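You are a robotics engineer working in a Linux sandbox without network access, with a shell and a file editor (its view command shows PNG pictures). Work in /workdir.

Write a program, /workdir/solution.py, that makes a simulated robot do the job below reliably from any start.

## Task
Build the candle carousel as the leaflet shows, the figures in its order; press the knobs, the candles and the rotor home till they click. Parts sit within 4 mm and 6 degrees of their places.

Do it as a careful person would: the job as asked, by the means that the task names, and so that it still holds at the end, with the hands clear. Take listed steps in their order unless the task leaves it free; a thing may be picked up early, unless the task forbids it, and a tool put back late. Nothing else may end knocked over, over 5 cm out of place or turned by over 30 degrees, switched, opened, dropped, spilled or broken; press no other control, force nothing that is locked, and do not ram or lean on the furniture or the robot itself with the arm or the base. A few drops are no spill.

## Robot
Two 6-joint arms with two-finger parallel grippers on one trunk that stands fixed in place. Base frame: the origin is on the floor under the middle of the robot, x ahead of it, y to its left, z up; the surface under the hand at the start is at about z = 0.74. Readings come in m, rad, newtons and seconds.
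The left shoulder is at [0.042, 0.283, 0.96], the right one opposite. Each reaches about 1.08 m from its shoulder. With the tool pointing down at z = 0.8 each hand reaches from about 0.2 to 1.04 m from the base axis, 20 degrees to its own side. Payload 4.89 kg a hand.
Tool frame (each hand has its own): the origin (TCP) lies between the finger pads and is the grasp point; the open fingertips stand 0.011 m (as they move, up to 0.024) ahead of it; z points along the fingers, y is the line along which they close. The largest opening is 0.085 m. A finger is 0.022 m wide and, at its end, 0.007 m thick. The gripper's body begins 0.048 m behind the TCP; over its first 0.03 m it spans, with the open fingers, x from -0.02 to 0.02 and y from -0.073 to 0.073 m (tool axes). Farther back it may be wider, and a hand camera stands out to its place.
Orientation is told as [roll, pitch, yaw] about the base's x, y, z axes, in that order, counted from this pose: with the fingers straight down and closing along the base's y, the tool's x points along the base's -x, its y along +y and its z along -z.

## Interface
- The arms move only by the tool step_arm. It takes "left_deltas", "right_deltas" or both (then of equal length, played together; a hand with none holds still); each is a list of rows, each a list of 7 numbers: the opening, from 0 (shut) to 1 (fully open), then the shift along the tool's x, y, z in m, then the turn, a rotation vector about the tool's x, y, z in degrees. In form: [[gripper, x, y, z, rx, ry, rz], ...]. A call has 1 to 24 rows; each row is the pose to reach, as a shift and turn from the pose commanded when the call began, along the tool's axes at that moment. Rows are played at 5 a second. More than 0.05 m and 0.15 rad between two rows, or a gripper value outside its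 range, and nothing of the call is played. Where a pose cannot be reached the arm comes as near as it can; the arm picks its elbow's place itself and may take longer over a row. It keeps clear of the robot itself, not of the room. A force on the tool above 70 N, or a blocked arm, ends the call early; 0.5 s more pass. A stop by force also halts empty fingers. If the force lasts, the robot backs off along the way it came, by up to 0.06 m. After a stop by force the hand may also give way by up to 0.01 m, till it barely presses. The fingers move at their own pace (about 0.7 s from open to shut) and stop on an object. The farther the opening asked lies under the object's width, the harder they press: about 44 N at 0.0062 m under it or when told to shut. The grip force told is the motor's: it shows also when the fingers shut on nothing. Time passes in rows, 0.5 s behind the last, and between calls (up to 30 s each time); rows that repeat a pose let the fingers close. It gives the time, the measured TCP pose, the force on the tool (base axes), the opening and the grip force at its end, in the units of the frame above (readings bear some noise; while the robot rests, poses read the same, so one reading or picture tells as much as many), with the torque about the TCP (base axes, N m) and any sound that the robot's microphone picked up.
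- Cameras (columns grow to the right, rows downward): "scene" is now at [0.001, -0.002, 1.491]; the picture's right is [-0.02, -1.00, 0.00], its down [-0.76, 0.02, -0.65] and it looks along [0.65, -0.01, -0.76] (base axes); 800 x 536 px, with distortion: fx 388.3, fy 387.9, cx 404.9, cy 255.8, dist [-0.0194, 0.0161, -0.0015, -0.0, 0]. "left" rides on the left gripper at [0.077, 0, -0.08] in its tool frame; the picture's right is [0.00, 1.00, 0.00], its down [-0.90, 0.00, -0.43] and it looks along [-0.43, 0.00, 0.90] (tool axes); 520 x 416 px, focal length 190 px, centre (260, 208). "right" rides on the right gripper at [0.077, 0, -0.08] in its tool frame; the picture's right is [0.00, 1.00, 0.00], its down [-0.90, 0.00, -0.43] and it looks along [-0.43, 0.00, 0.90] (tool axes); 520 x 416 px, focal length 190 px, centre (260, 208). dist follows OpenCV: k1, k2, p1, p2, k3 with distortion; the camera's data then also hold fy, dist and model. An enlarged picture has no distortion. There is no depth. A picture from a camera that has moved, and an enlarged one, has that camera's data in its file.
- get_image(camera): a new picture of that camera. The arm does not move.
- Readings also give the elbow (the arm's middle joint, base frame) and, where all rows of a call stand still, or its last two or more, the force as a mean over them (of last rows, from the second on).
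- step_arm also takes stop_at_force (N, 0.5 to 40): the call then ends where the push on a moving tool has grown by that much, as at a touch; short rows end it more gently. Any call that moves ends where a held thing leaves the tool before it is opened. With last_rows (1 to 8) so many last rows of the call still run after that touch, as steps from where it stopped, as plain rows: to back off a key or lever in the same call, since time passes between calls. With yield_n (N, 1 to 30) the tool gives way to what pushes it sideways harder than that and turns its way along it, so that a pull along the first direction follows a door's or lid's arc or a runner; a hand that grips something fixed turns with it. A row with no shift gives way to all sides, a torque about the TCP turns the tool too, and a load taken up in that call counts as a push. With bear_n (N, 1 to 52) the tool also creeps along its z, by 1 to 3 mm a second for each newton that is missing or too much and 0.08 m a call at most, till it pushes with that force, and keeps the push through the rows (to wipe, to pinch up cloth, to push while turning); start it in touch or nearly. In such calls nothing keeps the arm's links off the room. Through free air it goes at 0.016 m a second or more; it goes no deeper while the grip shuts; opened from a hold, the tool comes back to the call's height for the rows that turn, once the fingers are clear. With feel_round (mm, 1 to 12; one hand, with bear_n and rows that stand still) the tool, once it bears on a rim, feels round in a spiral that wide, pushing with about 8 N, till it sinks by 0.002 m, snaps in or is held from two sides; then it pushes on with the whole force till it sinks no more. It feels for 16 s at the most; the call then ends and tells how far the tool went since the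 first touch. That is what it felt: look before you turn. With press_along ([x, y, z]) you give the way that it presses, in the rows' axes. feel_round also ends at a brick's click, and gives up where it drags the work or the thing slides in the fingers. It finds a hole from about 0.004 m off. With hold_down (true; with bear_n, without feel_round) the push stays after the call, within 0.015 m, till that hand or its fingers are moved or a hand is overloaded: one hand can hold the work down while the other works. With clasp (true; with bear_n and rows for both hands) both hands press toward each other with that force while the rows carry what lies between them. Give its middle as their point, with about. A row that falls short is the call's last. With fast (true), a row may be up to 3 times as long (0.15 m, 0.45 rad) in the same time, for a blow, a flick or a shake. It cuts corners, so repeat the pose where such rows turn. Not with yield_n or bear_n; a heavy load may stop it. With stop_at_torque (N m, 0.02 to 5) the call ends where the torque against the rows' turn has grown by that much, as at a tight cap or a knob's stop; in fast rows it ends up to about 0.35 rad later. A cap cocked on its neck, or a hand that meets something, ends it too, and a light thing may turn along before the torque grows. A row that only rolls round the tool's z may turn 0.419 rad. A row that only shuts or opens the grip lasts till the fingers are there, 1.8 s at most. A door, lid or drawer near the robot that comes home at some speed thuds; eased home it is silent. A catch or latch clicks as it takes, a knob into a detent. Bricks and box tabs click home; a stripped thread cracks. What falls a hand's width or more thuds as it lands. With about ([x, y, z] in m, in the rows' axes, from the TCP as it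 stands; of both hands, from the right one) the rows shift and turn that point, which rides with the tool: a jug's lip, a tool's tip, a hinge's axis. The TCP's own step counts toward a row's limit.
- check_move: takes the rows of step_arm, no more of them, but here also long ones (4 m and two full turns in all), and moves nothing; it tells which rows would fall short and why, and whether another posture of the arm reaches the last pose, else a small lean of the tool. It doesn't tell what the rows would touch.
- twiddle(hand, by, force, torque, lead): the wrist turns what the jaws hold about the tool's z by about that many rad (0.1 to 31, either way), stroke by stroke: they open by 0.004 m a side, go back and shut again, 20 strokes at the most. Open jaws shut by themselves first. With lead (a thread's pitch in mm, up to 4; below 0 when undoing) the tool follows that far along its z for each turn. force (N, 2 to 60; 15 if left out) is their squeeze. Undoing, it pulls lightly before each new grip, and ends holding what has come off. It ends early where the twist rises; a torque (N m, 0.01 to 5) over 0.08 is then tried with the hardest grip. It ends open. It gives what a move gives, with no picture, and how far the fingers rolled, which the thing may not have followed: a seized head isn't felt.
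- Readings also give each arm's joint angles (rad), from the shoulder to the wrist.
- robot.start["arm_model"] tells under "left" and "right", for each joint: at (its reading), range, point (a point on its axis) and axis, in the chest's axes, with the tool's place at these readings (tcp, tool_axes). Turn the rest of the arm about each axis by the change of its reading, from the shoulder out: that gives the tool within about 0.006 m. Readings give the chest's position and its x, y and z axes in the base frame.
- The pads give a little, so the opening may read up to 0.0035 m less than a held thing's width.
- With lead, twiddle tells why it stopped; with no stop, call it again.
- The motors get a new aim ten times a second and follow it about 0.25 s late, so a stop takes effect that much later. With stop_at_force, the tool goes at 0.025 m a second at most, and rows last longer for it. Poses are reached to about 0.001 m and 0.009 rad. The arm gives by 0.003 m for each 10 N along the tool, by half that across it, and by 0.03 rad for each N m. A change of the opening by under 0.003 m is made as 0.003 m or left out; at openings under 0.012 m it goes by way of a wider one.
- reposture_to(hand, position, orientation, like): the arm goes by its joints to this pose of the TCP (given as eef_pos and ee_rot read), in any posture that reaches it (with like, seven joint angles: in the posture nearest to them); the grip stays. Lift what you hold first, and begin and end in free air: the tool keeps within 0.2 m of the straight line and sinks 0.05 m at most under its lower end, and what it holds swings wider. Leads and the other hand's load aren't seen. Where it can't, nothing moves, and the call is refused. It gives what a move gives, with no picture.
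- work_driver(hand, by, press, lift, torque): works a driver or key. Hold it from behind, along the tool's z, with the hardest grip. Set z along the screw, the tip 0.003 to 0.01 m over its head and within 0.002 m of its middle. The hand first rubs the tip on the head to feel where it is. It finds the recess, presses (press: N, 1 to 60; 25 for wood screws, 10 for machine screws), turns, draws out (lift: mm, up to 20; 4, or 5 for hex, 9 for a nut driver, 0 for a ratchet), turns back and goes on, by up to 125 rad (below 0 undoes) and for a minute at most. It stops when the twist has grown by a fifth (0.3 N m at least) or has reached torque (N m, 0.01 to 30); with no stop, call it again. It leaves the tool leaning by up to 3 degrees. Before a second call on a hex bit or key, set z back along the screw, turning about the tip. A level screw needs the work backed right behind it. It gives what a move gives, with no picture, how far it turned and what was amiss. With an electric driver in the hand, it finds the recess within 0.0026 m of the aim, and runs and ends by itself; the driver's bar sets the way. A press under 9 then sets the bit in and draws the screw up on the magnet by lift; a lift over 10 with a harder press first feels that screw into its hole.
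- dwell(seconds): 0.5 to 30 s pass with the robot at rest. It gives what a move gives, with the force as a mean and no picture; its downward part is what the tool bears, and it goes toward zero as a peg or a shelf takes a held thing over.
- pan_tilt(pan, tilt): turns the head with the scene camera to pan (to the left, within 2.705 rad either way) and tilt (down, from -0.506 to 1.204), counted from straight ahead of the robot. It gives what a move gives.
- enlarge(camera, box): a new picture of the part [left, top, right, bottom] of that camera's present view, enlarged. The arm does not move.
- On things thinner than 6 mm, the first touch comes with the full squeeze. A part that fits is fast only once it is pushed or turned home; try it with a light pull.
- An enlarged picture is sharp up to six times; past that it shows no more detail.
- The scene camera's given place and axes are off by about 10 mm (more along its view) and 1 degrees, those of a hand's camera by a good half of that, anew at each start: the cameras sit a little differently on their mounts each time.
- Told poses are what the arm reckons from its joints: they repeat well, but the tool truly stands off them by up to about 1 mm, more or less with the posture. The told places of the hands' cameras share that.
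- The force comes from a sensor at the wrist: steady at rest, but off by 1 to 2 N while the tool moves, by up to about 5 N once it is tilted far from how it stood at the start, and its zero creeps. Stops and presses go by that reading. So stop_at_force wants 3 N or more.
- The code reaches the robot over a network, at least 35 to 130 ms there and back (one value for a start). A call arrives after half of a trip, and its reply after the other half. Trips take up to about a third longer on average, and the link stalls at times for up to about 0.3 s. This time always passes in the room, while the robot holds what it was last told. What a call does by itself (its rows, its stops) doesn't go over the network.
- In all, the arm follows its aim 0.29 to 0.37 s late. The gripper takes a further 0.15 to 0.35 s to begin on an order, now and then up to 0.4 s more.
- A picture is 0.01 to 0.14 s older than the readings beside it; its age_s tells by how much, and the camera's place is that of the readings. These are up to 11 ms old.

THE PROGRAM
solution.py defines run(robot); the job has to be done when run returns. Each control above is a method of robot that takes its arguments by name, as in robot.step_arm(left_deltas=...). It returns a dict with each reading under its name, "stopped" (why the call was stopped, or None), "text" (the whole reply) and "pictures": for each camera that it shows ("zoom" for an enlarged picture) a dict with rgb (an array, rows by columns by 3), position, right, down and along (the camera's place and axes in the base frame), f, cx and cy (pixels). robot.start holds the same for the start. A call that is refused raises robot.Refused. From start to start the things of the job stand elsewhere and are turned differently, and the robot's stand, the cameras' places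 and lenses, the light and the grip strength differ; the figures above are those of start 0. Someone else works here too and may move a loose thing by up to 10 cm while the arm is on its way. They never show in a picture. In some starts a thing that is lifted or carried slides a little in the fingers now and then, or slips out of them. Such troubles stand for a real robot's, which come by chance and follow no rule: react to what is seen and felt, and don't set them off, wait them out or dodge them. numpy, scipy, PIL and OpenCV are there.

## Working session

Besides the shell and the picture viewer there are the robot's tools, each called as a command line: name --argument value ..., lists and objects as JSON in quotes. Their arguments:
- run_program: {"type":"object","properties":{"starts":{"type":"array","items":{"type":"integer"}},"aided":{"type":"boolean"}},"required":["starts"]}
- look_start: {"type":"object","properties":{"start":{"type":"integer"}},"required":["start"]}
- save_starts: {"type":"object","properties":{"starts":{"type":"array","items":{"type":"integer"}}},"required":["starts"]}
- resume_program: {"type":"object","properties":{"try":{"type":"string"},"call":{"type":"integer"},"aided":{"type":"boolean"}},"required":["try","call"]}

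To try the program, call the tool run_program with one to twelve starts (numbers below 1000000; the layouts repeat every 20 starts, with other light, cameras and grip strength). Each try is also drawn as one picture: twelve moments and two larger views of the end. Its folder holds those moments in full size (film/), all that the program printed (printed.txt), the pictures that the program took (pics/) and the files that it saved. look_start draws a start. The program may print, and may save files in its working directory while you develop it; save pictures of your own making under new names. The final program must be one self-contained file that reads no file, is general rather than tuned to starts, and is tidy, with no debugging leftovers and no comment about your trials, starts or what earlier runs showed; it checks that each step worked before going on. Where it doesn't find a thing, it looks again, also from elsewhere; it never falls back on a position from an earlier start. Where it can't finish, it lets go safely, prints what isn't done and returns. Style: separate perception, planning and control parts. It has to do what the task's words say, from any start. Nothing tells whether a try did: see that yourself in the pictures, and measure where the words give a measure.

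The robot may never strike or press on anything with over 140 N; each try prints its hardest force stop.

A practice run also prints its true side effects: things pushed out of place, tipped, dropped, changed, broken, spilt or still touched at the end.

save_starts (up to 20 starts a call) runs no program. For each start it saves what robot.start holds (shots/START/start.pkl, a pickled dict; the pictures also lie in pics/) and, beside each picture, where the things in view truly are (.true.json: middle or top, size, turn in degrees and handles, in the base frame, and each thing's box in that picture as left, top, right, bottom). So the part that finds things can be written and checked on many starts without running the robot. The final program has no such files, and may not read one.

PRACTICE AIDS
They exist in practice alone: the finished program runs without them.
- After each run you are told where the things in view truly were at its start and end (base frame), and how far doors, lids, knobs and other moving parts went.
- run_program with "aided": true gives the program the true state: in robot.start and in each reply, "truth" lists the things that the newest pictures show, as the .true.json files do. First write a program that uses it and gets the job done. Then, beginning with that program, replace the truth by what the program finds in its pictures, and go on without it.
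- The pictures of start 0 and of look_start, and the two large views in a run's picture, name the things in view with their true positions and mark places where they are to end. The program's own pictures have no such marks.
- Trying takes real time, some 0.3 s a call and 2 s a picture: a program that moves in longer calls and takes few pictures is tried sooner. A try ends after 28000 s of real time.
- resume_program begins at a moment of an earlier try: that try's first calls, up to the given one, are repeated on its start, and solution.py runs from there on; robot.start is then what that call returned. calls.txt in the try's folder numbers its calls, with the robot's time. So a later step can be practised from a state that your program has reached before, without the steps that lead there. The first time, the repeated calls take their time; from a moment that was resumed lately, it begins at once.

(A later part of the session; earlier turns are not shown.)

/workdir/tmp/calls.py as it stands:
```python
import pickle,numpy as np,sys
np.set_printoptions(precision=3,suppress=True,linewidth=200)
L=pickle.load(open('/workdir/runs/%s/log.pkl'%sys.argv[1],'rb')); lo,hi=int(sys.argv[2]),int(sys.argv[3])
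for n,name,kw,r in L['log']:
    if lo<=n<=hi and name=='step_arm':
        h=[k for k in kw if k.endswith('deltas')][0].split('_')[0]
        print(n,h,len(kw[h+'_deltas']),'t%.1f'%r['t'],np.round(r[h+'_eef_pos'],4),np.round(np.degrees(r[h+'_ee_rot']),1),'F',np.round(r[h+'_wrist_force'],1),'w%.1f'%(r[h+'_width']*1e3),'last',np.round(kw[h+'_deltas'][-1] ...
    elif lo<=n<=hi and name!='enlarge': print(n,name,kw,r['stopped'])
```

```bash
cd /workdir; cat src/parts.py src/leaflet.py src/fallen.py; cat tmp/dev.py; cat mk; cat tmp/st.py
```

```text
from shapes import *
# ======================================================================================
# The kit: shapes and colours of its parts (mm, origin under the middle of the foot).
# ======================================================================================


@dataclass(eq=False)
class Kind:
    """A sort of thing.

    marks: (colour, points in mm); margins: (colour, points that lack it); symmetry: how often it repeats
    in a turn, 0 if it is round; wheel: round as a whole, so that only details show how it is turned.
    """
    name: str
    solids: list
    marks: list
    margins: tuple = ()
    symmetry: int = 0
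    wheel: bool = False

    def __post_init__(self):
        self.cloud = np.vstack([solid.surface(max(4 * MM, solid.reach / 25)) for solid in self.solids])
        self.radius = np.hypot(*self.cloud[:, :2].T).max()
        self.height = self.cloud[:, 2].max()
        self.middle = UP * self.height / 2
        self.hull = Block(self.cloud.min(axis=0) / MM, self.cloud.max(axis=0) / MM)


def circle(radius, height, count=8, phase=0.0):
    angle = phase + np.arange(count) * 2 * np.pi / count
    return np.c_[radius * np.cos(angle), radius * np.sin(angle), np.full(count, float(height))]


def column(radius, *heights):
    return np.vstack([circle(radius, height, 6) for height in heights])


def patch(xs, ys, height):
    return np.array([(x, y, height) for x in xs for y in ys], float)


def tube(outer, inner, low, high, at=(0, 0)):
    return Lathe([(outer, low), (outer, high)], [(outer, high), (inner, high)], (inner, low, high), at)


def blade(angle):
    pitch = about_z(angle) @ turn([BLADE_PITCH, 0, 0])
    corners = np.array([(13, -4.2, 0), (70, -16, 0), (76, 0, 0), (70, 16, 0), (13, 4.2, 0)]) * MM
    return Vane(corners @ pitch.T + UP * 12 * MM, 1.5 * MM)


BLADE_PITCH = 28 * DEG
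SOCKET_PLACES = np.array([(74, 0), (-74, 0)])
CUP_PLACES = np.array([(52.7, 62.8), (-52.7, 62.8), (-52.7, -62.8), (52.7, -62.8)])
PEG_PLACES = circle(36, 0, 3, 30 * DEG)[:, :2]
RACK_FLOOR = 5
RACK_PLACES = {"spindle": [(0, 0)], "post": [(-69, 0), (69, 0)],
               "candle": [(-69, 51.5), (-23, 51.5), (23, 51.5), (69, 51.5)]}

BASE = Kind(
    "base",
    [Lathe([(99.8, 0), (99.8, 14.7), (96, 18.4)], [(96, 18.4)]), tube(14.45, 10.95, 18.4, 24.5),
     *(tube(11.3, 6.3, 18.4, 31.8, place) for place in SOCKET_PLACES),
     *(tube(10.8, 7.65, 18.4, 31.1, place) for place in CUP_PLACES)],
    [("walnut", np.vstack([circle(35, 18), circle(58, 18, 12), circle(94, 18, 16)]))],
    ("walnut", circle(116, 10, 16)), symmetry=2, wheel=True)
BEARING = Kind(
    "bearing",
    [Lathe([(9, 0), (10, 1), (10, 17), (9, 18)], [(4.85, 18)], (4.0, 5, 18))],
    [("white", column(6.5, 6, 15))], ("white", np.vstack([circle(17, 9), circle(4, 34, 4)])))
SPINDLE = Kind(
    "spindle",
    [Lathe([(1.2, 0), (3, 2), (3, 174), (2, 175)], [(2, 175)]), Lathe([(8, 15), (8, 21)], [(8, 21)])],
    [("brass", circle(5.5, 19))], ("brass", circle(15, 18)))
TURNTABLE = Kind(
    "turntable",
    [Lathe([(51.9, 0), (51.9, 5.2), (51.3, 6)], [(51.3, 6)]), tube(8.8, 3.8, 6, 24),
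     *(Lathe([(2.9, 6), (2.9, 15), (2, 16)], [(2, 16)], at=place) for place in PEG_PLACES)],
    [("pale", np.vstack([circle(25, 6), circle(46, 6, 16)]))], ("pale", circle(61, 3, 16)), symmetry=3, wheel=True)
PEG = Kind("peg", [Lathe([(2.9, 0), (2.9, 9), (2, 10)], [(2.9, 0), (2, 10)])], [])
GNOME = Kind(
    "gnome",
    [Lathe([(10.8, 0), (11.9, 1), (11.8, 12.5), (8, 28), (6.3, 30), (7.4, 32), (7.5, 36.5), (5.8, 40), (0.9, 52)],
           [(6.3, 30), (5.8, 40)])],
    [("red", np.vstack([column(8, 5, 14), column(1.5, 44)]))], ("red", circle(19, 10)))
SNOWMAN = Kind(
    "snowman",
    [Lathe([(10.2, 0), (12, 3), (12, 15), (7.4, 22.7), (9, 27.3), (8.8, 32), (7, 37), (8.9, 37), (8.9, 38.6),
            (6, 38.6), (6, 47)], [(6, 47)])],
    [("white", column(9, 5, 12)), ("black", column(3, 43))], ("white", circle(19, 10)))
FIR = Kind(
    "fir",
    [Lathe([(11, 0), (11.9, 1), (11.9, 11.2), (8.4, 21.2), (10.4, 21.9), (5.6, 34.4), (7.4, 34.9), (0.9, 52)])],
    [("green", np.vstack([column(8, 5, 14), column(3, 28), column(1.5, 42)]))], ("green", circle(19, 10)))
POST = Kind(
    "post",
    [Lathe([(5, 0), (6, 1), (6, 14), (7.8, 14), (8.9, 19.5), (6.9, 26), (8.3, 47), (8.1, 75), (7.8, 98), (6.6, 115),
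            (8.4, 123), (7.4, 126), (3.95, 126), (3.95, 147), (3, 148)], [(3, 148)])],
    [("beech", column(3, 25, 50, 75, 100, 120))], ("beech", np.vstack([circle(17, 45), circle(17, 100)])))
CROSSBAR = Kind(
    "crossbar",
    [Block((-88, -12, 0), (88, 12, 10)),
     *(Lathe([(radius, 9.9), (radius, 10)], [(radius, 10)], at=(x, 0))
       for x, radius in ((-74, 4.8), (0, 4.4), (74, 4.8)))],
    [("walnut", patch((-83, -55, -20, 20, 55, 83), (-7, 7), 8))],
    ("walnut", np.vstack([patch((-70, -25, 25, 70), (-22, 22), 5), patch((-97, 97), (-5, 5), 5)])), symmetry=2)
KNOB = Kind(
    "knob",
    [Lathe([(8, 0), (9, 1), (9, 15), (6.5, 20), (2, 25)], [(4.5, 0)], (4, 0, 13))],
    [("red", np.vstack([column(6, 4, 13), column(1.5, 21)]))],
    ("red", np.vstack([circle(15, 8), circle(12, 23), circle(4, -7, 4), circle(3, 32, 4)])))
CANDLE = Kind(
    "candle",
    [Lathe([(6, 0), (7, 1), (7, 63), (4, 66)], [(4, 66)])],
    [("red", column(3.5, 25, 42, 59))], ("red", circle(14, 42)))
ROTOR = Kind(
    "rotor",
    [Lathe([(13, 0), (14, 1), (14, 20), (7.9, 22), (7.9, 38), (4, 42)], [(14, 20), (4, 42), (3.6, 0)], (3.4, 0, 15)),
     *(blade(k * np.pi / 4) for k in range(8))],
    [("walnut", np.vstack([column(9, 18), column(4, 34)]))], ("walnut", circle(30, 14, 16)), symmetry=8, wheel=True)
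RACK = Kind(
    "rack",
    [Block((-90, -20, 0), (90, 72, 20))],
    [("pale", patch((-82, -45, 0, 45, 82), (-13, 25, 66), 20)),
     ("red", np.array([(x, y, z) for x, y in RACK_PLACES["candle"] for z in (35, 60)]))],
    ("pale", np.vstack([patch((-60, 0, 60), (-32, 84), 10), patch((-102, 102), (0, 50), 10)])), symmetry=1)

# The room that the spindle may lean into as long as no crossbar holds it, and that which the figures go round in.
SWAY = Kind("sway", [Lathe([(5, 30), (19, 175)])], [])
ROUND = Kind("round", [Lathe([(48, 6), (48, 21), (45, 44), (42, 53), (37, 58)])], [])

# A leaflet stand: a plate, and a sheet that leans back along x from the plate's front edge.
STAND_PLATE = Block((-95, -210, 0), (95, 210, 3))
STAND_SHEET = Block((-2, -210, 0), (2, 210, 299), make_pose((-95 * MM, 0, 4 * MM), turn([0, 30 * DEG, 0])))
STAND = Kind("leaflet stand", [STAND_PLATE, STAND_SHEET], [], symmetry=1)

CAMERA_PLACE = np.array([0.077, 0, -0.08])
CAMERA_BLOCKS = [Block((63, -17, -118), (102, 17, -80)), Block((30, -7, -128), (70, 7, -100))]


def finger_reach(opening):
    """How far the fingertips stand ahead of the TCP: they swing on 57 mm links."""
    sine = (opening / 2 - 5.3 * MM) / (57.15 * MM)
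    return 24 * MM - 57.15 * MM * (0.9957 - np.sqrt(1 - sine ** 2))


@functools.lru_cache(64)
def hand_blocks(opening):
    """The gripper as (block, wanted extra room) in the tool frame."""
    half, tip = opening / 2 / MM, finger_reach(opening) / MM
    knuckle = 66 + 7 * opening / 0.085
    blocks = [(Block((-20, -41, -96), (20, 41, -47)), 3 * MM),
              (Block((-55, -17, -120), (-30, 17, -79)), 4 * MM),
              *((block, 5 * MM) for block in CAMERA_BLOCKS)]
    for side in (-1, 1):
        blocks += [(Block((-11, side * half, tip - 38), (11, side * (half + 7.5), tip)), 0.0),
                   (Block((-11, side * (half + 6), tip - 42), (11, side * (half + 13.5), tip - 6)), 0.0),
                   (Block((-18, side * (half + 1), -60), (18, side * (half + 37), tip - 41)), 2 * MM),
                   (Block((-15, side * 30, -96), (15, side * knuckle, tip - 66)), 3 * MM)]
    return blocks
from parts import *
# ======================================================================================
# The leaflet's steps, in their order.
# ======================================================================================


@dataclass(eq=False)
class Step:
    """One part going onto its host (an earlier step; None for the base).

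    place: where its foot ends in the host's frame, and depth: how far it slides to get there (mm).
    """
    kind: Kind
    host: "Step"
    place: tuple
    depth: float
    clicks: bool = False


BEARING_STEP = Step(BEARING, None, (0, 0, 18.4), 6.1)
SPINDLE_STEP = Step(SPINDLE, BEARING_STEP, (0, 0, 5), 13)
TURNTABLE_STEP = Step(TURNTABLE, SPINDLE_STEP, (0, 0, 22), 153)
FIGURE_STEPS = [Step(kind, TURNTABLE_STEP, (*PEG_PLACES[peg], 6), 10) for kind, peg in ((GNOME, 1), (SNOWMAN, 0), (FIR, 2))]
POST_STEPS = [Step(POST, None, (*place, 18.4), 13.4) for place in SOCKET_PLACES]
CROSSBAR_STEP = Step(CROSSBAR, None, (0, 0, 144.4), 22)
KNOB_STEPS = [Step(KNOB, post, (0, 0, 136), 12, clicks=True) for post in POST_STEPS]
CANDLE_STEPS = [Step(CANDLE, None, (*place, 18.4), 12.7, clicks=True) for place in CUP_PLACES]
ROTOR_STEP = Step(ROTOR, SPINDLE_STEP, (0, 0, 163), 12, clicks=True)

LEAFLET = [BEARING_STEP, SPINDLE_STEP, TURNTABLE_STEP, *FIGURE_STEPS, *POST_STEPS, CROSSBAR_STEP,
           *KNOB_STEPS, *CANDLE_STEPS, ROTOR_STEP]
from search import *


def find_fallen(kind, views, scene):
    return None
# ---- development footer (never in the final file)
import pickle, sys, time, traceback, io
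np.set_printoptions(precision=1,suppress=True,linewidth=200)
DEV=dict(resume=None,stop=None,verbose=True)
KINDS={k.name:k for k in list(globals().values()) if isinstance(k,Kind)}
class Proxy:
    def __init__(s,robot,n=0): s._r=robot; s.n=n; s.start=robot.start; s.Refused=robot.Refused; s.log=[]; s.last=None; s.pics={}
    def __getattr__(s,name):
        f=getattr(s._r,name)
        def call(**kw):
            r=f(**kw); s.n+=1; s.last=r
            for p in r.get('pictures',{}).values(): p['n']=s.n; s.pics[s.n]=cv2.imencode('.jpg',p['rgb'][...,::-1],[cv2.IMWRITE_JPEG_QUALITY,98,cv2.IMWRITE_JPEG_SAMPLING_FACTOR,cv2.IMWRITE_JPEG_SAMPLING_FACTOR_444])[1]
            s.log.append((s.n,name,kw,{k:({c:{a:b for a,b in p.items() if a!='rgb'} for c,p in v.items()} if k=='pictures' else v) for k,v in r.items()}))
            if name not in('enlarge','get_image'):
                odd=[l for l in r['text'].split('\n') if not l.startswith(('t:','left_','right_','chest','head pan','left joints','right joints'))]
                odd=[l for l in odd if 'by as much as was asked' not in l]
                if odd: say('  !',' | '.join(odd)[:400])
            return r
        return call
PX=[None]; FITS=[]
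def say(*a): print('[%d]'%PX[0].n,*a)
class P_(pickle.Pickler):
    def persistent_id(s,o):
        if isinstance(o,Proxy): return 'robot'
        if isinstance(o,Kind): return 'k'+o.name
        if isinstance(o,Step): return 's%d'%LEAFLET.index(o)
        if isinstance(o,type) and globals().get(o.__name__) is o: return 'c'+o.__name__
class U_(pickle.Unpickler):
    def persistent_load(s,p): return PX[0] if p=='robot' else KINDS[p[1:]] if p[0]=='k' else LEAFLET[int(p[1:])] if p[0]=='s' else globals()[p[1:]]
def dvec(a,b): return np.r_[(b[:3,3]-a[:3,3])*1000,turn_vector(b[:3,:3]@a[:3,:3].T)/DEG]
def eul(T):
    a=Rotation.from_matrix(T[:3,:3]@tool_axes(0)).as_euler('ZXY')/DEG; return '%.0f/%.0f/%.0f'%(a[0],-a[2],a[1])
_vinit=View.__init__
def vinit(s,picture,camera,opening,load=None):
    _vinit(s,picture,camera,opening,load); s.rec=dict(n=picture.get('n'),pic={k:v for k,v in picture.items() if k!='rgb'},opening=opening,load=load and (load.kind.name,load.pose))
View.__init__=vinit
def vrec(v): return dict(v.rec,mount=v.camera.mount,corr=v.camera.correction.copy(),tone=v.camera.table_tone)
_fit=fit
def fit(thing,views,freedom,start=None,slack=1.5*MM,others=()):
    r=_fit(thing,views,freedom,start,slack,others); who=sys._getframe(1).f_code.co_name
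    if who=='measure_seated': thing=sys._getframe(1).f_locals['part']
    if len(views)<15 and who!='recalibrate' and sys._getframe(2).f_code.co_name!='<genexpr>':
        FITS.append(dict(n=PX[0].n,who=who,kind=thing.kind.name,prior=thing.pose,start=start,pose=r.pose,q=r.quality,freedom=freedom,slack=slack,views=[vrec(v) for v in views],others=[(o.kind.name,o.pose) for o in others]))
        if DEV['verbose']: say('  fit#%d'%(len(FITS)-1),who,thing.kind.name,'q%.2f'%r.quality,dvec(thing.pose,r.pose))
    return r
_cal=calibrate
def calibrate(views,base,*a):
    r=_cal(views,base,*a); camera=views[0].camera
    if len(views)<10:
        FITS.append(dict(n=PX[0].n,who='cal',kind='base',prior=base.pose,pose=r.pose,q=r.quality,views=[vrec(v) for v in views],others=[]))
        say('  cal',len(views),'q%.2f'%r.quality,dvec(base.pose,r.pose),dvec(np.eye(4),camera.correction))
    return r
def wrap_method(cls,name,before=None,after=None):
    f=getattr(cls,name)
    def g(s,*a,**k):
        if before: before(s,*a,**k)
        r=f(s,*a,**k)
        if after: after(s,r,*a,**k)
        return r
    setattr(cls,name,g)
def where(s): return (inverse(W[0].scene.base.pose)@s.carried.pose)[:3,3]*1000
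wrap_method(Arm,'sink',after=lambda s,r,*a:say('  sink',r,'F',s.force,'part',where(s)))
def after_play(s,r,poses,**o):
    if DEV['verbose'] and s.load and (o.get('stop_at_force')==6 or not r) or sys._getframe(2).f_code.co_name=='press':
        h=vis(s.pose)
        if s.load and W[0].scene: h=(inverse(W[0].scene.base.pose)@s.carried.pose)[:3,3]*1000
        say('  play',len(poses),o.get('stop_at_force',''),r,'F',s.force,'w%.1f'%(s.width*1000),'err',dvec(s.aim,s.pose)[:3],'part',h)
wrap_method(Arm,'play',after=after_play)
wrap_method(Builder,'plan',after=lambda s,r,part,*a:say(' plan',part.kind.name,r[0].arm.name,'pick',eul(part.pose@r[0].grasp.pick),'place',eul(r[0].goal@r[0].grasp.hold),'cost %.1f'%r[0].cost,'' if r[1] else 'STAGING'))
class Halt(BaseException): pass
def before_build(s,step):
    i=LEAFLET.index(step); say('STEP',i,step.kind.name,'t=%.0f'%PX[0].last['t'] if PX[0].last and 't' in PX[0].last else '')
    with open('state_%d.pkl'%i,'wb') as f: P_(f).dump((PX[0].n,s))
    if DEV['stop']==i: raise Halt
wrap_method(Builder,'build',before=before_build,after=lambda s,r,step:say(' built',step.kind.name,dvec(np.eye(4),inverse(s.scene.seat(step))@s.scene.built[step].pose)[:3],'lean %.1f'%(lean_of(s.scene.built[step].pose)/DEG)))
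W=[None]
def after_watch(s,r,arm,step,*a):
    T=s.scene.built[step.host].pose; out=unit(T[:3,:3]@(np.array(step.place)*(1,1,0))); d=(arm.carried.pose-s.scene.seat(step))[:3,3]*1000
    say('  peg tipped %.1f'%(r*1000),'fig out/on/up',np.array([d@out,d@np.cross(T[:3,2],out),d@T[:3,2]-10]),'lean %.1f'%(lean_of(T)/DEG),'z %.1f'%(vis(T)[2]))
wrap_method(Builder,'watch_peg',after=after_watch)
_open=Scene.open_steps.fget
Scene.open_steps=property(lambda s:[x for x in _open(s) if DEV.get('only') is None or LEAFLET.index(x) in DEV['only']])
def vis(T): return (inverse(W[0].scene.base.pose)@T)[:3,3]*1000
wrap_method(Scene,'is_home',after=lambda s,r,step:say('  home' if r else '  NOT HOME',step.kind.name,dvec(np.eye(4),inverse(s.seat(step))@s.built[step].pose)))
wrap_method(Scene,'undo',before=lambda s,step:say('  UNDO',step.kind.name))
wrap_method(Builder,'press_from_above',after=lambda s,r,step:say('  TOP PRESS',step.kind.name,r.clicked))
NREC=[0]
def before_recover(s,trouble):
    NREC[0]+=1
    with open('state_r%d.pkl'%NREC[0],'wb') as f: P_(f).dump((PX[0].n,s))
    if NREC[0]>DEV.get('maxrec',99): raise Halt
def after_recover(s,r,trouble):
    say(' recovered; loose:',[(t.kind.name,(t.middle*1000).round().tolist(),round(lean_of(t.pose)/DEG)) for t in s.scene.loose if t not in s.scene.racked],'WANTED' if s.scene.wanted and not s.working_arm.load else '',[k.name for k in s.scene.wanted])
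    if DEV.get('halt_lost') and s.scene.wanted and not s.working_arm.load: raise Halt
wrap_method(Job,'recover',before=before_recover,after=after_recover)
STOCK=[]
def before_stock(s,views,*a):
    STOCK.append(1)
    with open('stock_%d.pkl'%len(STOCK),'wb') as f: P_(f).dump((PX[0].n,(s,[vrec(v) for v in views])))
wrap_method(Scene,'take_stock',before=before_stock)
wrap_method(Builder,'__init__',after=lambda s,r,*a:W.__setitem__(0,s))
_run=run
def run(robot):
    PX[0]=px=Proxy(robot); t0=time.time(); out=sys.stdout; sys.stdout=buf=io.StringIO()
    try:
        if DEV['resume']:
            d,i=DEV['resume']; px.n,w=U_(open('/workdir/runs/%s/state_%d.pkl'%(d,i),'rb')).load(); W[0]=w
            w.work(); w.finish()
        else: _run(px)
    except Halt: pass
    except Exception:
        print(traceback.format_exc()[-DEV.get('tb',300):]); P_(open('state_err.pkl','wb')).dump((px.n,W[0]))
    if PX[0].last: print('END t=%.0f'%max(e[3].get('t',0) for e in px.log), 'open',[x.kind.name for x in W[0].scene.open_steps] if W[0].scene else None)
    sys.stdout=out; print(''.join(l for l in buf.getvalue().splitlines(True) if any(w in l for w in DEV.get('keys',('!','Trouble','Error','Not done','NOT'))))[-700:]); open('full.txt','w').write(buf.getvalue())
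    print('real %.0f s, cpu %.0f, calls %d, pics %d'%(time.time()-t0,time.process_time(),px.n,len(px.pics)))
    pickle.dump(dict(log=px.log,pics=px.pics,fits=FITS,start={k:v for k,v in px.start.items() if k!='pictures'}),open('log.pkl','wb'))
#!/bin/bash
# ./mk [python overrides]: dev build
cd /workdir; echo "$1" > tmp/over.py; python build.py tmp/dev.py tmp/over.py && python -c "import ast;ast.parse(open('solution.py').read())"
# offline: exec the dev build and load a state pickle
import os,sys; os.environ['OMP_NUM_THREADS']='1'
import types
M=types.ModuleType('<run_path>'); sys.modules['<run_path>']=M
exec(compile(open('/workdir/solution.py').read(),'solution.py','exec'),M.__dict__)
globals().update({k:v for k,v in M.__dict__.items() if not k.startswith('__')})
class _PX: n=0; last=None
PX[0]=_PX()
def state(run,i):
    return U_(open('/workdir/runs/%s/state_%s.pkl'%(run,i),'rb')).load()[1]
def getlog(s): return pickle.load(open('/workdir/runs/%s/log.pkl'%s,'rb'))
def pose_at(L,n,name):
    r=[e for e in L['log'] if e[0]<=n and e[1]!='enlarge'][-1][3]
    return make_pose(r[name+'_eef_pos'],Rotation.from_euler('xyz',r[name+'_ee_rot']).as_matrix()@tool_axes(0))
```

```bash
cd /workdir; cat src/vision.py; cat src/geometry.py
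```

```text
from leaflet import *
# ======================================================================================
# Perception, part 1: views, and fitting a known shape to the edges in them.
# ======================================================================================

SHAPE_DOUBT = 0.3 * MM
MOUNT_DOUBT = (0.006, 0.006, 0.01, 0.012, 0.012, 0.012)


class Camera:
    """A hand camera: its told mount, the correction found for it, and how it sees the table's colour."""

    def __init__(self, picture, tool):
        self.mount = make_pose(CAMERA_PLACE, (inverse(tool) @ told_pose(picture))[:3, :3])
        self.optics = picture["f"], picture["cx"], picture["cy"]
        self.size = picture["rgb"].shape[1::-1]
        self.correction = np.eye(4)
        self.table_tone = np.zeros(3)

    def box_around(self, tool, points, room):
        """The part of the picture that shows these points with some room (m) around them."""
        focal, cx, cy = self.optics
        local = transform(inverse(tool @ self.mount @ self.correction), points)
        depth = np.maximum(local[:, 2:], 0.02)
        pixels, pad = local[:, :2] / depth * focal + (cx, cy), focal * room / depth
        low, high = (pixels - pad).min(axis=0), (pixels + pad).max(axis=0)
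        size = np.array(self.size, float)
        half = size / 2 * np.clip(((high - low) / size).max(), 1 / 6, 1)
        centre = np.clip((low + high) / 2, half, size - half)
        return [int(round(value)) for value in (*(centre - half), *(centre + half))]


def told_pose(picture):
    left, _, right = np.linalg.svd(np.c_[picture["right"], picture["down"], picture["along"]])
    return make_pose(picture["position"], left @ right)


def tone_of(rgb):
    """Log brightness, log red / green and log green / blue."""
    logs = np.log(rgb.astype(np.float32) + 6)
    red, green, blue = logs[..., 0], logs[..., 1], logs[..., 2]
    return np.stack([logs.mean(axis=-1), red - green, green - blue], axis=-1)


def ramp(value, zero, one):
    return np.clip((value - zero) / (one - zero), 0, 1)


def lookup(image, pixels):
    """Bilinear samples of an image at an array of (column, row)."""
    flat = pixels.reshape(-1, 2).astype(np.float32)
    padded = np.zeros((-(-max(len(flat), 1) // 1024) * 1024, 2), np.float32)
    padded[:len(flat)] = flat
    samples = cv2.remap(image, padded.reshape(-1, 1024, 2), None, cv2.INTER_LINEAR, borderMode=cv2.BORDER_REPLICATE)
    return samples.reshape(len(padded), -1)[:len(flat)].reshape(pixels.shape[:-1] + image.shape[2:])


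# Colours, told by their tone relative to the table top, which cancels the light and the camera's cast.
COLOURS = {
    "red": lambda light, red, yellow: ramp(red, 0.4, 0.65),
    "green": lambda light, red, yellow: ramp(red, -0.3, -0.5),
    "white": lambda light, red, yellow: ramp(yellow, -0.06, -0.16) * ramp(red, 0.02, -0.05)
    * ramp(red, -0.45, -0.3) * ramp(light, -0.9, -0.6),
    "black": lambda light, red, yellow: ramp(light, -0.2, -0.55) * ramp(red + yellow, -0.12, -0.3),
    "walnut": lambda light, red, yellow: ramp(light, -0.12, -0.32) * ramp(red - 0.5 * yellow, 0.04, 0.12)
    * ramp(red, 0.85, 0.6),
    "brass": lambda light, red, yellow: ramp(yellow, 0.2, 0.5) * ramp(red, -0.4, -0.25),
    "beech": lambda light, red, yellow: ramp(red + yellow, 0.08, 0.25) * ramp(red, 0.55, 0.35),
    "pale": lambda light, red, yellow: ramp(light, -0.1, 0.35) * ramp(yellow, -0.32, -0.22),
    "paper": lambda light, red, yellow: ndimage.binary_fill_holes((red + yellow < -0.18) & (light > -1.2)),
    "table": lambda light, red, yellow: ramp(np.abs(red), 0.13, 0.08) * ramp(np.abs(yellow), 0.17, 0.11)
    * ramp(light, -0.9, -0.6),
}


class View:
    """One picture with the camera's place; the hand that carries the camera, and its load, hide part of it."""

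    def __init__(self, picture, camera, opening, load=None):
        self.rgb, self.camera, self.told = picture["rgb"], camera, told_pose(picture)
        self.focal = picture["f"]
        self.centre = np.array([picture["cx"], picture["cy"]]) - 0.5
        self.size = np.array(self.rgb.shape[1::-1])
        self.tool = self.told @ inverse(camera.mount)
        self.screens = [([block for block, _ in hand_blocks(opening) if block not in CAMERA_BLOCKS], self.tool)]
        if load:
            self.screens.append((load.kind.solids, self.tool @ load.pose))
        self.cache = {}
        self.masked = np.zeros(self.rgb.shape[:2], np.uint8)
        for solids, frame in self.screens:
            self.mask(solids, frame)

    @property
    def pose(self):
        return self.told @ self.camera.correction

    def project(self, points):
        local = transform(inverse(self.pose), points)
        return local[..., :2] / np.maximum(local[..., 2:], 1e-3) * self.focal + self.centre

    def shows(self, pixels, border=2):
        return np.all((pixels > border) & (pixels < self.size - 1 - border), axis=-1)

    def mask(self, solids, frame):
        """Takes the pixels that these solids cover out of the search for other things."""
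        for solid in solids:
            points = transform(frame, solid.shell)
            points = points[transform(inverse(self.pose), points)[:, 2] > 0.01]
            if len(points) > 2:
                hull = cv2.convexHull(np.round(self.project(points)).astype(np.int32))
                cv2.fillConvexPoly(self.masked, hull, 1)
                cv2.polylines(self.masked, [hull], True, 1, 3)

    def pixel_size(self, point):
        return max(transform(inverse(self.pose), point)[2], 0.02) / self.focal

    def smooth(self, blur):
        blur = round(2 * blur) / 2
        if blur not in self.cache:
            self.cache[blur] = cv2.GaussianBlur(np.log(self.rgb.astype(np.float32) + 25), (0, 0), blur)
        return self.cache[blur]

    def colour(self, name):
        if name not in self.cache:
            tone = tone_of(cv2.GaussianBlur(self.rgb, (0, 0), 0.8)) - self.camera.table_tone
            self.cache[name] = COLOURS[name](*np.moveaxis(tone, -1, 0)).astype(np.float32)
        return self.cache[name]

    def outline(self, kind, pose, others=()):
        """The visible edges of a thing, as points and tangents in its own frame."""
        place = self.pose[:3, 3]
        eye = transform(inverse(pose), place)
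        spacing = max(4 * self.pixel_size(transform(pose, kind.middle)), 0.6 * MM)
        points, tangents = map(np.vstack, zip(*(solid.edges(eye, spacing) for solid in kind.solids)))
        keep = self.shows(self.project(transform(pose, points)))
        points, tangents = points[keep], tangents[keep]
        screens = [(kind.solids, pose), *self.screens, *((other.kind.solids, other.pose) for other in others)]
        for (solids, frame), margin in zip(screens, [0.15 * MM] + [-0.4 * MM] * len(screens)):
            into = inverse(frame)
            keep = ~hidden_by(solids, transform(into @ pose, points), transform(into, place), margin)
            points, tangents = points[keep], tangents[keep]
        return points, tangents

    def normals(self, points, tangents):
        run = unit(self.project(points + 0.1 * MM * tangents) - self.project(points))
        return np.stack([run[..., 1], -run[..., 0]], axis=-1)

    def match(self, points, tangents, reach):
        """Finds an edge within `reach` pixels of each point.

        Gives how each point's image moves across its edge as the point moves, the gaps, and the contrasts.
        """
        pixels, normals = self.project(points), self.normals(points, tangents)
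        offsets = np.arange(-np.ceil(2 * reach) - 3, np.ceil(2 * reach) + 4) / 2
        across = pixels[:, None] + offsets[:, None] * normals[:, None]
        along = normals[:, None, ::-1] * (1.5, -1.5)
        profile = sum(lookup(self.smooth(1.0), across + k * along) for k in (-1, 0, 1)) / 3
        slope, offsets = np.linalg.norm(profile[:, 2:] - profile[:, :-2], axis=-1), offsets[1:-1]
        peaks = (slope[:, 1:-1] >= slope[:, :-2]) & (slope[:, 1:-1] >= slope[:, 2:])
        merit = np.sqrt(slope[:, 1:-1]) * peaks * np.exp(-(offsets[1:-1] / reach) ** 2)
        rows, best = np.arange(len(points)), merit.argmax(axis=1) + 1
        before, peak, after = (slope[rows, best + k] for k in (-1, 0, 1))
        gaps = offsets[best] + 0.25 * np.clip((before - after) / np.minimum(before - 2 * peak + after, -1e-9), -2, 2)
        return self.motion(points, normals), gaps, ramp(peak * (merit.max(axis=1) > 0), 0.012, 0.045)

    def motion(self, points, directions):
        """How fast each point's image moves in its direction as the point moves along x, y and z."""
        slant = np.sum(directions * (self.project(points) - self.centre), axis=1, keepdims=True) / self.focal
        depth = transform(inverse(self.pose), points)[:, 2:]
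        return np.c_[directions, -slant] @ self.pose[:3, :3].T * self.focal / depth


@dataclass(eq=False)
class Thing:
    """A thing at a pose; quality is the share of its visible outline that was found on edges."""
    kind: Kind
    pose: np.ndarray
    quality: float = 1.0

    @property
    def middle(self):
        return transform(self.pose, self.kind.middle)

    @property
    def cloud(self):
        return transform(self.pose, self.kind.cloud)


def shifts(*vectors):
    """Ways in which a pose may be off, as rows of (shift, turn), each one standard deviation long."""
    return np.c_[np.array(vectors, float), np.zeros((len(vectors), 3))]


def turns(pose, pivot, *vectors):
    return np.c_[np.cross(vectors, pose[:3, 3] - pivot), np.array(vectors, float)]


def best_aligned(kind, poses, views, step, others=(), pull=0.0):
    """Of nearby poses, `step` metres apart, the one whose outline lies on the most edges, with its score.

    pull: the share of its score that a pose loses for each metre that it is from the middle one.
    """
    poses = np.array(poses)
    nominal, scores = poses[len(poses) // 2], np.zeros(len(poses))
    for view in views:
        points, tangents = view.outline(kind, nominal, others)
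        if len(points) < 8:
            continue
        pick = np.linspace(0, len(points) - 1, min(len(points), 220)).astype(int)
        points, tangents = points[pick], tangents[pick]
        blur = np.clip(0.45 * step / view.pixel_size(transform(nominal, kind.middle)), 1.0, 5.0)
        image = view.smooth(blur)
        for chunk in np.array_split(np.arange(len(poses)), len(poses) // 1500 + 1):
            axes = poses[chunk, :3, :3].transpose(0, 2, 1)
            world = points @ axes + poses[chunk, None, :3, 3]
            pixels, normals = view.project(world), blur * view.normals(world, tangents @ axes)
            across, along = (np.linalg.norm(lookup(image, pixels + d) - lookup(image, pixels - d), axis=-1)
                             for d in (normals, normals[..., ::-1] * (1, -1)))
            contrast = np.maximum(across - along, 0)
            scores[chunk] += np.sum(contrast / (contrast + 0.12) * view.shows(pixels), axis=1)
    scores = (scores + 1) * (1 - pull * np.linalg.norm((poses - nominal)[:, :3] @ np.r_[kind.middle, 1], axis=1))
    return scores.max(), poses[scores.argmax()]


def edge_equations(view, pose, outline, reach):
    """Weighted least-squares rows for a shift and turn of the pose, and how many points sit on edges."""
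    points, tangents = transform(pose, outline[0]), outline[1] @ pose[:3, :3].T
    doubt = SHAPE_DOUBT / view.pixel_size(points.mean(axis=0))
    reach = max(reach, 1.5 * doubt)
    motion, gaps, contrast = view.match(points, tangents, reach)
    weights = contrast / (1 + (gaps / (0.35 * reach)) ** 2) * min(1.0, 60 / len(points)) / (0.6 ** 2 + doubt ** 2)
    rows = np.c_[motion, np.cross(points - pose[:3, 3], motion)]
    return rows, gaps, weights, np.sum(contrast * ramp(np.abs(gaps) / max(1.0, 0.7 * doubt), 1.8, 1.0))


def fit(thing, views, freedom, start=None, slack=1.5 * MM, others=()):
    """Refines a thing's pose on the edges, within `freedom` of its present pose."""
    pose = thing.pose if start is None else start
    state = np.linalg.lstsq(freedom.T, offset(thing.pose, pose), rcond=None)[0]
    for round_, share in enumerate((1, 1, 0.7, 0.5, 0.35, 0.25, 0.2, 0.2)):
        if round_ in (0, 3):
            outlines = [(view, view.outline(thing.kind, pose, others)) for view in views]
            outlines = [(view, outline) for view, outline in outlines if len(outline[0]) >= 8]
        system, pull, found = np.eye(len(state)), -state, 0.0
        for view, outline in outlines:
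            reach = np.clip(share * slack / view.pixel_size(transform(pose, thing.kind.middle)), 2.0, 14.0)
            rows, gaps, weights, hits = edge_equations(view, pose, outline, reach)
            rows = rows @ freedom.T
            system, pull, found = system + rows.T * weights @ rows, pull + rows.T @ (weights * gaps), found + hits
        step = np.linalg.solve(system, pull)
        state, pose = state + step, nudged(pose, step @ freedom)
    return Thing(thing.kind, pose, found / max(sum(len(outline[0]) for _, outline in outlines), 1))


def pose_grid(pose, *sweeps):
    """Poses around one pose; each sweep is (row of shift and turn for one step, steps to either side)."""
    ranges = [np.arange(-count, count + 1) for _, count in sweeps]
    steps = np.array(list(itertools.product(*ranges))) @ np.array([row for row, _ in sweeps])
    poses = np.tile(np.eye(4), (len(steps), 1, 1))
    poses[:, :3, :3] = Rotation.from_rotvec(steps[:, 3:]).as_matrix() @ pose[:3, :3]
    poses[:, :3, 3] = pose[:3, 3] + steps[:, :3]
    return poses


def point_equations(view, pose, points, targets):
    """Least-squares rows, gaps and weights that bring points of a thing onto given pixels."""
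    points, directions = np.tile(transform(pose, points), (2, 1)), np.repeat(np.eye(2), len(points), axis=0)
    motion = view.motion(points, directions)
    gaps = np.sum((np.tile(targets, (2, 1)) - view.project(points)) * directions, axis=1)
    return np.c_[motion, np.cross(points - pose[:3, 3], motion)], gaps, np.ones(len(gaps))


def calibration_step(prior, pose, equations, height_doubt):
    """One step toward the camera mounts and the base pose that meet each (view, rows, gaps, weights)."""
    cameras = list(dict.fromkeys(view.camera for view, *_ in equations))
    doubts = np.r_[0.02, 0.02, height_doubt, 0.001, 0.001, 0.05, np.tile(MOUNT_DOUBT, len(cameras))]
    system = np.eye(len(doubts))
    pull = -np.concatenate([offset(prior, pose), *(offset(np.eye(4), each.correction) for each in cameras)]) / doubts
    for view, rows, gaps, weights in equations:
        axes, lever = view.pose[:3, :3], pose[:3, 3] - view.pose[:3, 3]
        own = -np.c_[rows[:, :3] @ axes, (rows[:, 3:] + np.cross(lever, rows[:, :3])) @ axes]
        rows = np.hstack([rows, *(own * (each is view.camera) for each in cameras)]) * doubts
        system, pull = system + rows.T * weights @ rows, pull + rows.T @ (weights * gaps)
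    steps = (np.linalg.solve(system, pull) * doubts).reshape(-1, 6)
    for camera, step in zip(cameras, steps[1:]):
        camera.correction = camera.correction @ nudged(np.eye(4), step)
    return nudged(pose, steps[0])


def calibrate(views, base, slack, height_doubt, sightings=()):
    """Finds the cameras' true mounts, with the base's pose, from views of the base from several sides.

    sightings: (view, the base where that view shows it), to start from if a mount is far off.
    """
    pose, points = base.pose, circle(70, 25) * MM
    targets = [(view, view.project(transform(seen.pose, points))) for view, seen in sightings]
    for _ in range(3 if targets else 0):
        equations = [(view, *point_equations(view, pose, points, pixels)) for view, pixels in targets]
        pose = calibration_step(base.pose, pose, equations, height_doubt)
    for round_, share in enumerate((1, 1, 0.7, 0.5, 0.3, 0.2, 0.1, 0.1, 0.1, 0.1)):
        if round_ in (0, 4):
            outlines = [(view, view.outline(BASE, pose)) for view in views]
            outlines = [(view, outline) for view, outline in outlines if len(outline[0]) >= 40]
        reaches = [np.clip(share * slack / view.pixel_size(pose[:3, 3]), 2.0, 10.0) for view, _ in outlines]
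        found = [(view, *edge_equations(view, pose, outline, reach)) for (view, outline), reach in zip(outlines, reaches)]
        pose = calibration_step(base.pose, pose, [each[:4] for each in found], height_doubt)
    return Thing(BASE, pose, sum(each[4] for each in found) / max(sum(len(outline[0]) for _, outline in outlines), 1))
import functools
import itertools
import re
from collections import Counter
from dataclasses import dataclass

import cv2
import numpy as np
from scipy import ndimage
from scipy.spatial import cKDTree
from scipy.spatial.transform import Rotation

# ======================================================================================
# Geometry. Poses are 4 x 4 matrices; lengths are in metres and angles in radians.
# ======================================================================================

MM = 1e-3
DEG = np.pi / 180
UP = np.array([0.0, 0.0, 1.0])


def make_pose(position=(0, 0, 0), axes=None):
    pose = np.eye(4)
    pose[:3, 3] = position
    if axes is not None:
        pose[:3, :3] = axes
    return pose


def turn(vector):
    return cv2.Rodrigues(np.asarray(vector, float))[0]


def turn_vector(axes):
    return Rotation.from_matrix(axes).as_rotvec()


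def about_z(angle):
    return turn([0, 0, angle])


def inverse(pose):
    return make_pose(-pose[:3, :3].T @ pose[:3, 3], pose[:3, :3].T)


def transform(pose, points):
    return np.asarray(points) @ pose[:3, :3].T + pose[:3, 3]


def shifted(pose, shift):
    return make_pose(pose[:3, 3] + shift, pose[:3, :3])


def nudged(pose, step):
    """The pose shifted by step[:3] and turned about its own origin by step[3:]."""
    return make_pose(pose[:3, 3] + step[:3], turn(step[3:]) @ pose[:3, :3])


def offset(start, end):
    """The step that nudges one pose into another."""
    return np.r_[end[:3, 3] - start[:3, 3], turn_vector(end[:3, :3] @ start[:3, :3].T)]


def between(start, end, share):
    return nudged(start, share * offset(start, end))


def unit(vector):
    return vector / np.maximum(np.linalg.norm(vector, axis=-1, keepdims=True), 1e-12)


def heading(vector):
    return np.arctan2(vector[1], vector[0])


def wrap(angle, period=2 * np.pi):
    return (angle + period / 2) % period - period / 2


def lean_of(pose):
    return np.arccos(np.clip(pose[2, 2], -1, 1))


def upright(position, yaw=0.0):
    return make_pose(position, about_z(yaw))


def tool_axes(yaw, tilt=0.0):
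    """Fingers down, tipped by `tilt` toward the heading `yaw`; the camera trails behind."""
    return about_z(yaw) @ turn([0, -tilt, 0]) @ np.diag([-1.0, 1.0, -1.0])
```

```bash
cd /workdir; grep -n -v "fit#" runs/023_start28/full.txt | tail -70 | cut -c1-220
```

```text
1:[45]   cal 5 q0.95 [ 0.4 -0.2 -0.4 -0.  -0.  -0. ] [ 2.7  0.8 -6.2 -0.7 -0.3  0.5]
2:[59]   cal 5 q0.95 [ 1.6 -0.8 -0.7 -0.   0.  -0.1] [ 1.8  1.1 -1.2 -0.2  0.   0.5]
3:[59] STEP 0 bearing 
4:[59]  plan bearing left pick 90/15/0 place 90/15/0 cost 0.3 
13:[83]   sink True F [-0.3  0.6  1.1] part [ 0.2 -0.5 21.4]
14:[84]   play 1 6 True F [-0.6  0.8  1. ] w20.0 err [0.5 0.1 0.6] part [ 0.2 -0.5 21.5]
15:[85]   play 7 6 False F [-1.   0.9  2.1] w20.0 err [ 0.3 -0.1 -0. ] part [-0.  -0.4 18.4]
18:[94]   home bearing [ -0.2  -0.4   0.2   0.1  -0.1 -89.9]
19:[94]  built bearing [-0.2 -0.4  0. ] lean 0.1
20:[94] STEP 1 spindle 
21:[94]  plan spindle left pick -88/-0/0 place -90/0/-0 cost 0.2 
31:[120]   sink True F [-0.3  0.4 -0.1] part [ 0.2  0.1 32.3]
32:[121]   play 3 6 True F [-0.2  0.5  0.2] w5.6 err [0.4 0.1 0.1] part [ 0.2 -1.  26. ]
33:[122]   play 7 6 False F [0.  0.7 1.2] w5.6 err [ 0.6 -0.1 -0. ] part [ 0.  -1.5 23.2]
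36:[131]   home spindle [   0.1   -0.4    0.    -0.     0.3 -179.9]
37:[131]  built spindle [ 0.1 -0.4 -0. ] lean 0.2
38:[131] STEP 2 turntable 
39:[131]  plan turntable left pick -46/42/0 place -135/42/-0 cost 1.1 
49:[156]   sink True F [ 2.5 -3.6 -0.8] part [  0.1  -0.3 194.4]
50:[161]   sink True F [ 2.8 -4.  -0.3] part [  0.1  -0.6 174.9]
51:[163]   play 43 6 True F [ 2.6 -3.6 -0.2] w16.7 err [ 0.7 -0.3 -0.1] part [-0.2 -1.6 47.8]
52:[164]   play 7 6 False F [ 2.6 -3.8  1.1] w16.7 err [ 0.8 -0.2  0. ] part [-0.1 -1.7 44.8]
56:[173]   home turntable [ 0.   0.7 -0.1  0.2  0.1 55.5]
57:[173]  built turntable [0.  0.7 0. ] lean 0.3
58:[173] STEP 3 gnome 
59:[173]  plan gnome left pick -120/25/0 place -60/25/-0 cost 1.5 
72:[192]   peg tipped -0.0 fig out/on/up [-0.2 -0.1 14.9] lean 0.1 z 45.7
75:[194]   peg tipped -0.1 fig out/on/up [1.1 0.5 5.3] lean 0.3 z 45.7
78:[196]   peg tipped 0.2 fig out/on/up [ 0.8 -0.5  1.9] lean 0.3 z 45.7
79:[197]   sink True F [ 1.3 -0.4  0. ] part [32.9 13.7 62.9]
82:[198]   peg tipped 0.1 fig out/on/up [ 0.5 -0.2  1.1] lean 0.2 z 45.7
83:[199]   sink True F [1.6 0.  0. ] part [32.9 13.5 61.8]
86:[200]   peg tipped -0.0 fig out/on/up [ 0.5 -0.5  0.1] lean 0.2 z 45.8
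87:[201]   sink True F [ 1.4 -0.6 -0.1] part [32.7 13.6 60.6]
90:[202]   peg tipped 0.1 fig out/on/up [ 0.3 -0.1 -1.1] lean 0.2 z 45.7
91:[203]   sink True F [ 1.2 -0.4 -0.4] part [32.8 13.6 59.8]
94:[204]   peg tipped 0.0 fig out/on/up [ 0.5 -0.2 -1.8] lean 0.2 z 45.6
95:[205]   sink True F [ 1.5 -0.6 -0.4] part [32.7 13.6 58.1]
98:[206]   peg tipped -0.4 fig out/on/up [ 0.3  0.1 -3. ] lean 0.7 z 45.5
99:[207]   sink True F [ 1.4 -0.2  0.1] part [32.8 13.6 57. ]
102:[208]   peg tipped -0.4 fig out/on/up [ 0.4  0.1 -4.1] lean 0.7 z 45.5
103:[209]   sink True F [ 1.4 -0.6 -0.4] part [32.8 13.4 56. ]
106:[210]   peg tipped -0.3 fig out/on/up [ 0.3 -0.1 -5. ] lean 0.7 z 45.4
107:[211]   sink True F [ 1.2 -0.6 -0.1] part [33.1 13.3 54.7]
110:[212]   peg tipped -0.4 fig out/on/up [ 0.6 -0.3 -6.3] lean 0.7 z 45.5
111:[213]   sink True F [ 1.2 -0.4  0. ] part [32.9 13.3 53. ]
114:[214]   peg tipped -0.4 fig out/on/up [ 0.6 -0.2 -8. ] lean 0.7 z 45.4
115:[215]   sink True F [ 1.3 -0.5  0.2] part [33.  13.4 52.1]
118:[216]   peg tipped -0.4 fig out/on/up [ 0.5 -0.3 -8.9] lean 0.8 z 45.4
121:Trouble: the spindle is not where it was put.
124:[235]   UNDO spindle
125:[235]   UNDO turntable
126:[235]   UNDO gnome
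127:[270]  recovered; loose: [('crossbar', [435.0, -29.0, 745.0], 0), ('rotor', [599.0, -297.0, 761.0], 0), ('snowman', [711.0, 179.0, 763.0], 0), ('fir', [588.0, 249.0, 763.0], 0), ('knob', [794.0, -20.0, 749.0], 90), (
128:END t=379 open ['spindle', 'turntable', 'gnome', 'snowman', 'fir', 'post', 'post', 'crossbar', 'knob', 'knob', 'candle', 'candle', 'candle', 'candle', 'rotor']
```

```bash
cd /workdir; sed -n 114,126p runs/023_start28/full.txt | cut -c1-200; python tmp/calls.py 023_start28 214 228; cat tmp/pp.py; python tmp/pp.py 023_start28 212 236
```

```text
[214]   peg tipped -0.4 fig out/on/up [ 0.6 -0.2 -8. ] lean 0.7 z 45.4
[215]   sink True F [ 1.3 -0.5  0.2] part [33.  13.4 52.1]
[216]   fit#69 measure_tipped turntable q0.71 [ 0.   0.2  0.  -0.  -0.1  0.2]
[216]   fit#70 measure_tipped peg q0.00 [0. 0. 0. 0. 0. 0.]
[216]   peg tipped -0.4 fig out/on/up [ 0.5 -0.3 -8.9] lean 0.8 z 45.4
[225]   fit#71 sharpen base q0.79 [ 0.3 -0.2  0.1 -0.   0.  -0. ]
[225]   fit#72 measure_seated spindle q0.02 [ 0.1  0.  -0.  -3.4  8.3  0. ]
Trouble: the spindle is not where it was put.
[235]   fit#73 sharpen base q0.93 [-0.3  0.3  0.3  0.   0.   0. ]
[235]   fit#74 measure_seated spindle q0.26 [-0.6  0.5  0.2 -5.1 -8.8 -0. ]
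[235]   UNDO spindle
[235]   UNDO turntable
[235]   UNDO gnome
215 left 1 t306.1 [ 0.569 -0.032  0.82 ] [  0.2 -25.2 -75.4] F [ 1.3 -0.5  0.2] w23.6 last [ 0.     0.001 -0.     0.001  0.     0.     0.   ] 
217 left 1 t307.2 [ 0.569 -0.032  0.82 ] [  0.2 -25.2 -75.4] F [ 1.3 -0.6 -0.2] w23.6 last [ 0.    -0.    -0.    -0.001  0.     0.     0.   ] 
218 left 1 t308.9 [ 0.569 -0.032  0.821] [ -0.2 -25.1 -75.3] F [ 1.8 -0.3 -0.2] w30.4 last [0.36 0.   0.   0.   0.   0.   0.  ] 
219 left 5 t310.7 [ 0.569 -0.032  0.85 ] [ -0.2 -25.1 -75.3] F [ 1.4 -0.6 -0.5] w30.4 last [ 0.36  -0.013 -0.    -0.027  0.     0.     0.   ] 
220 left 15 t314.5 [ 0.501 -0.049  0.876] [ -0.2 -25.1 -75.3] F [ 1.5 -0.2 -0.2] w30.4 last [ 0.36  -0.011 -0.07  -0.023  0.     0.     0.   ] 
223 left 3 t316.0 [ 0.569 -0.032  0.876] [ -0.2 -25.1 -75.3] F [ 1.3 -0.3 -0.3] w30.4 last [ 0.36   0.     0.07   0.    -0.02  -0.015 -0.003] 
226 left 1 t318.1 [ 0.569 -0.032  0.876] [ -0.2 -25.1 -75.3] F [ 1.3 -0.2 -0.5] w85.1 last [1. 0. 0. 0. 0. 0. 0.] 
227 left 24 t323.7 [ 0.57  -0.11   1.017] [ -0.1 -25.1  70.1] F [-1.1  1.4  1.3] w85.1 last [   1.      -0.13    -0.019   -0.096  -61.617   -0.078 -131.616] 
228 left 4 t325.2 [ 0.57  -0.11   1.017] [  0.  -25.1  70. ] F [-1.1  1.4  1.2] w85.1 last [ 1.  0.  0.  0.  0. -0.  0.] 
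exec(open('/workdir/tmp/lg.py').read().split("if __name__")[0])
L=getlog(sys.argv[1]); lo,hi=int(sys.argv[2]),int(sys.argv[3]); sc=float(sys.argv[4]) if len(sys.argv)>4 else .75
ims=[]
for n in sorted(L['pics']):
    if lo<=n<=hi:
        im=cv2.resize(picture(L,n),None,fx=sc,fy=sc,interpolation=cv2.INTER_AREA); e=[x for x in L['log'] if x[0]==n][0]
        cv2.putText(im,'n%d %s'%(n,e[2].get('camera')),(4,16),0,.5,(255,255,0),2); ims.append(im)
sheet(ims,int(sys.argv[5]) if len(sys.argv)>5 else 4)
```

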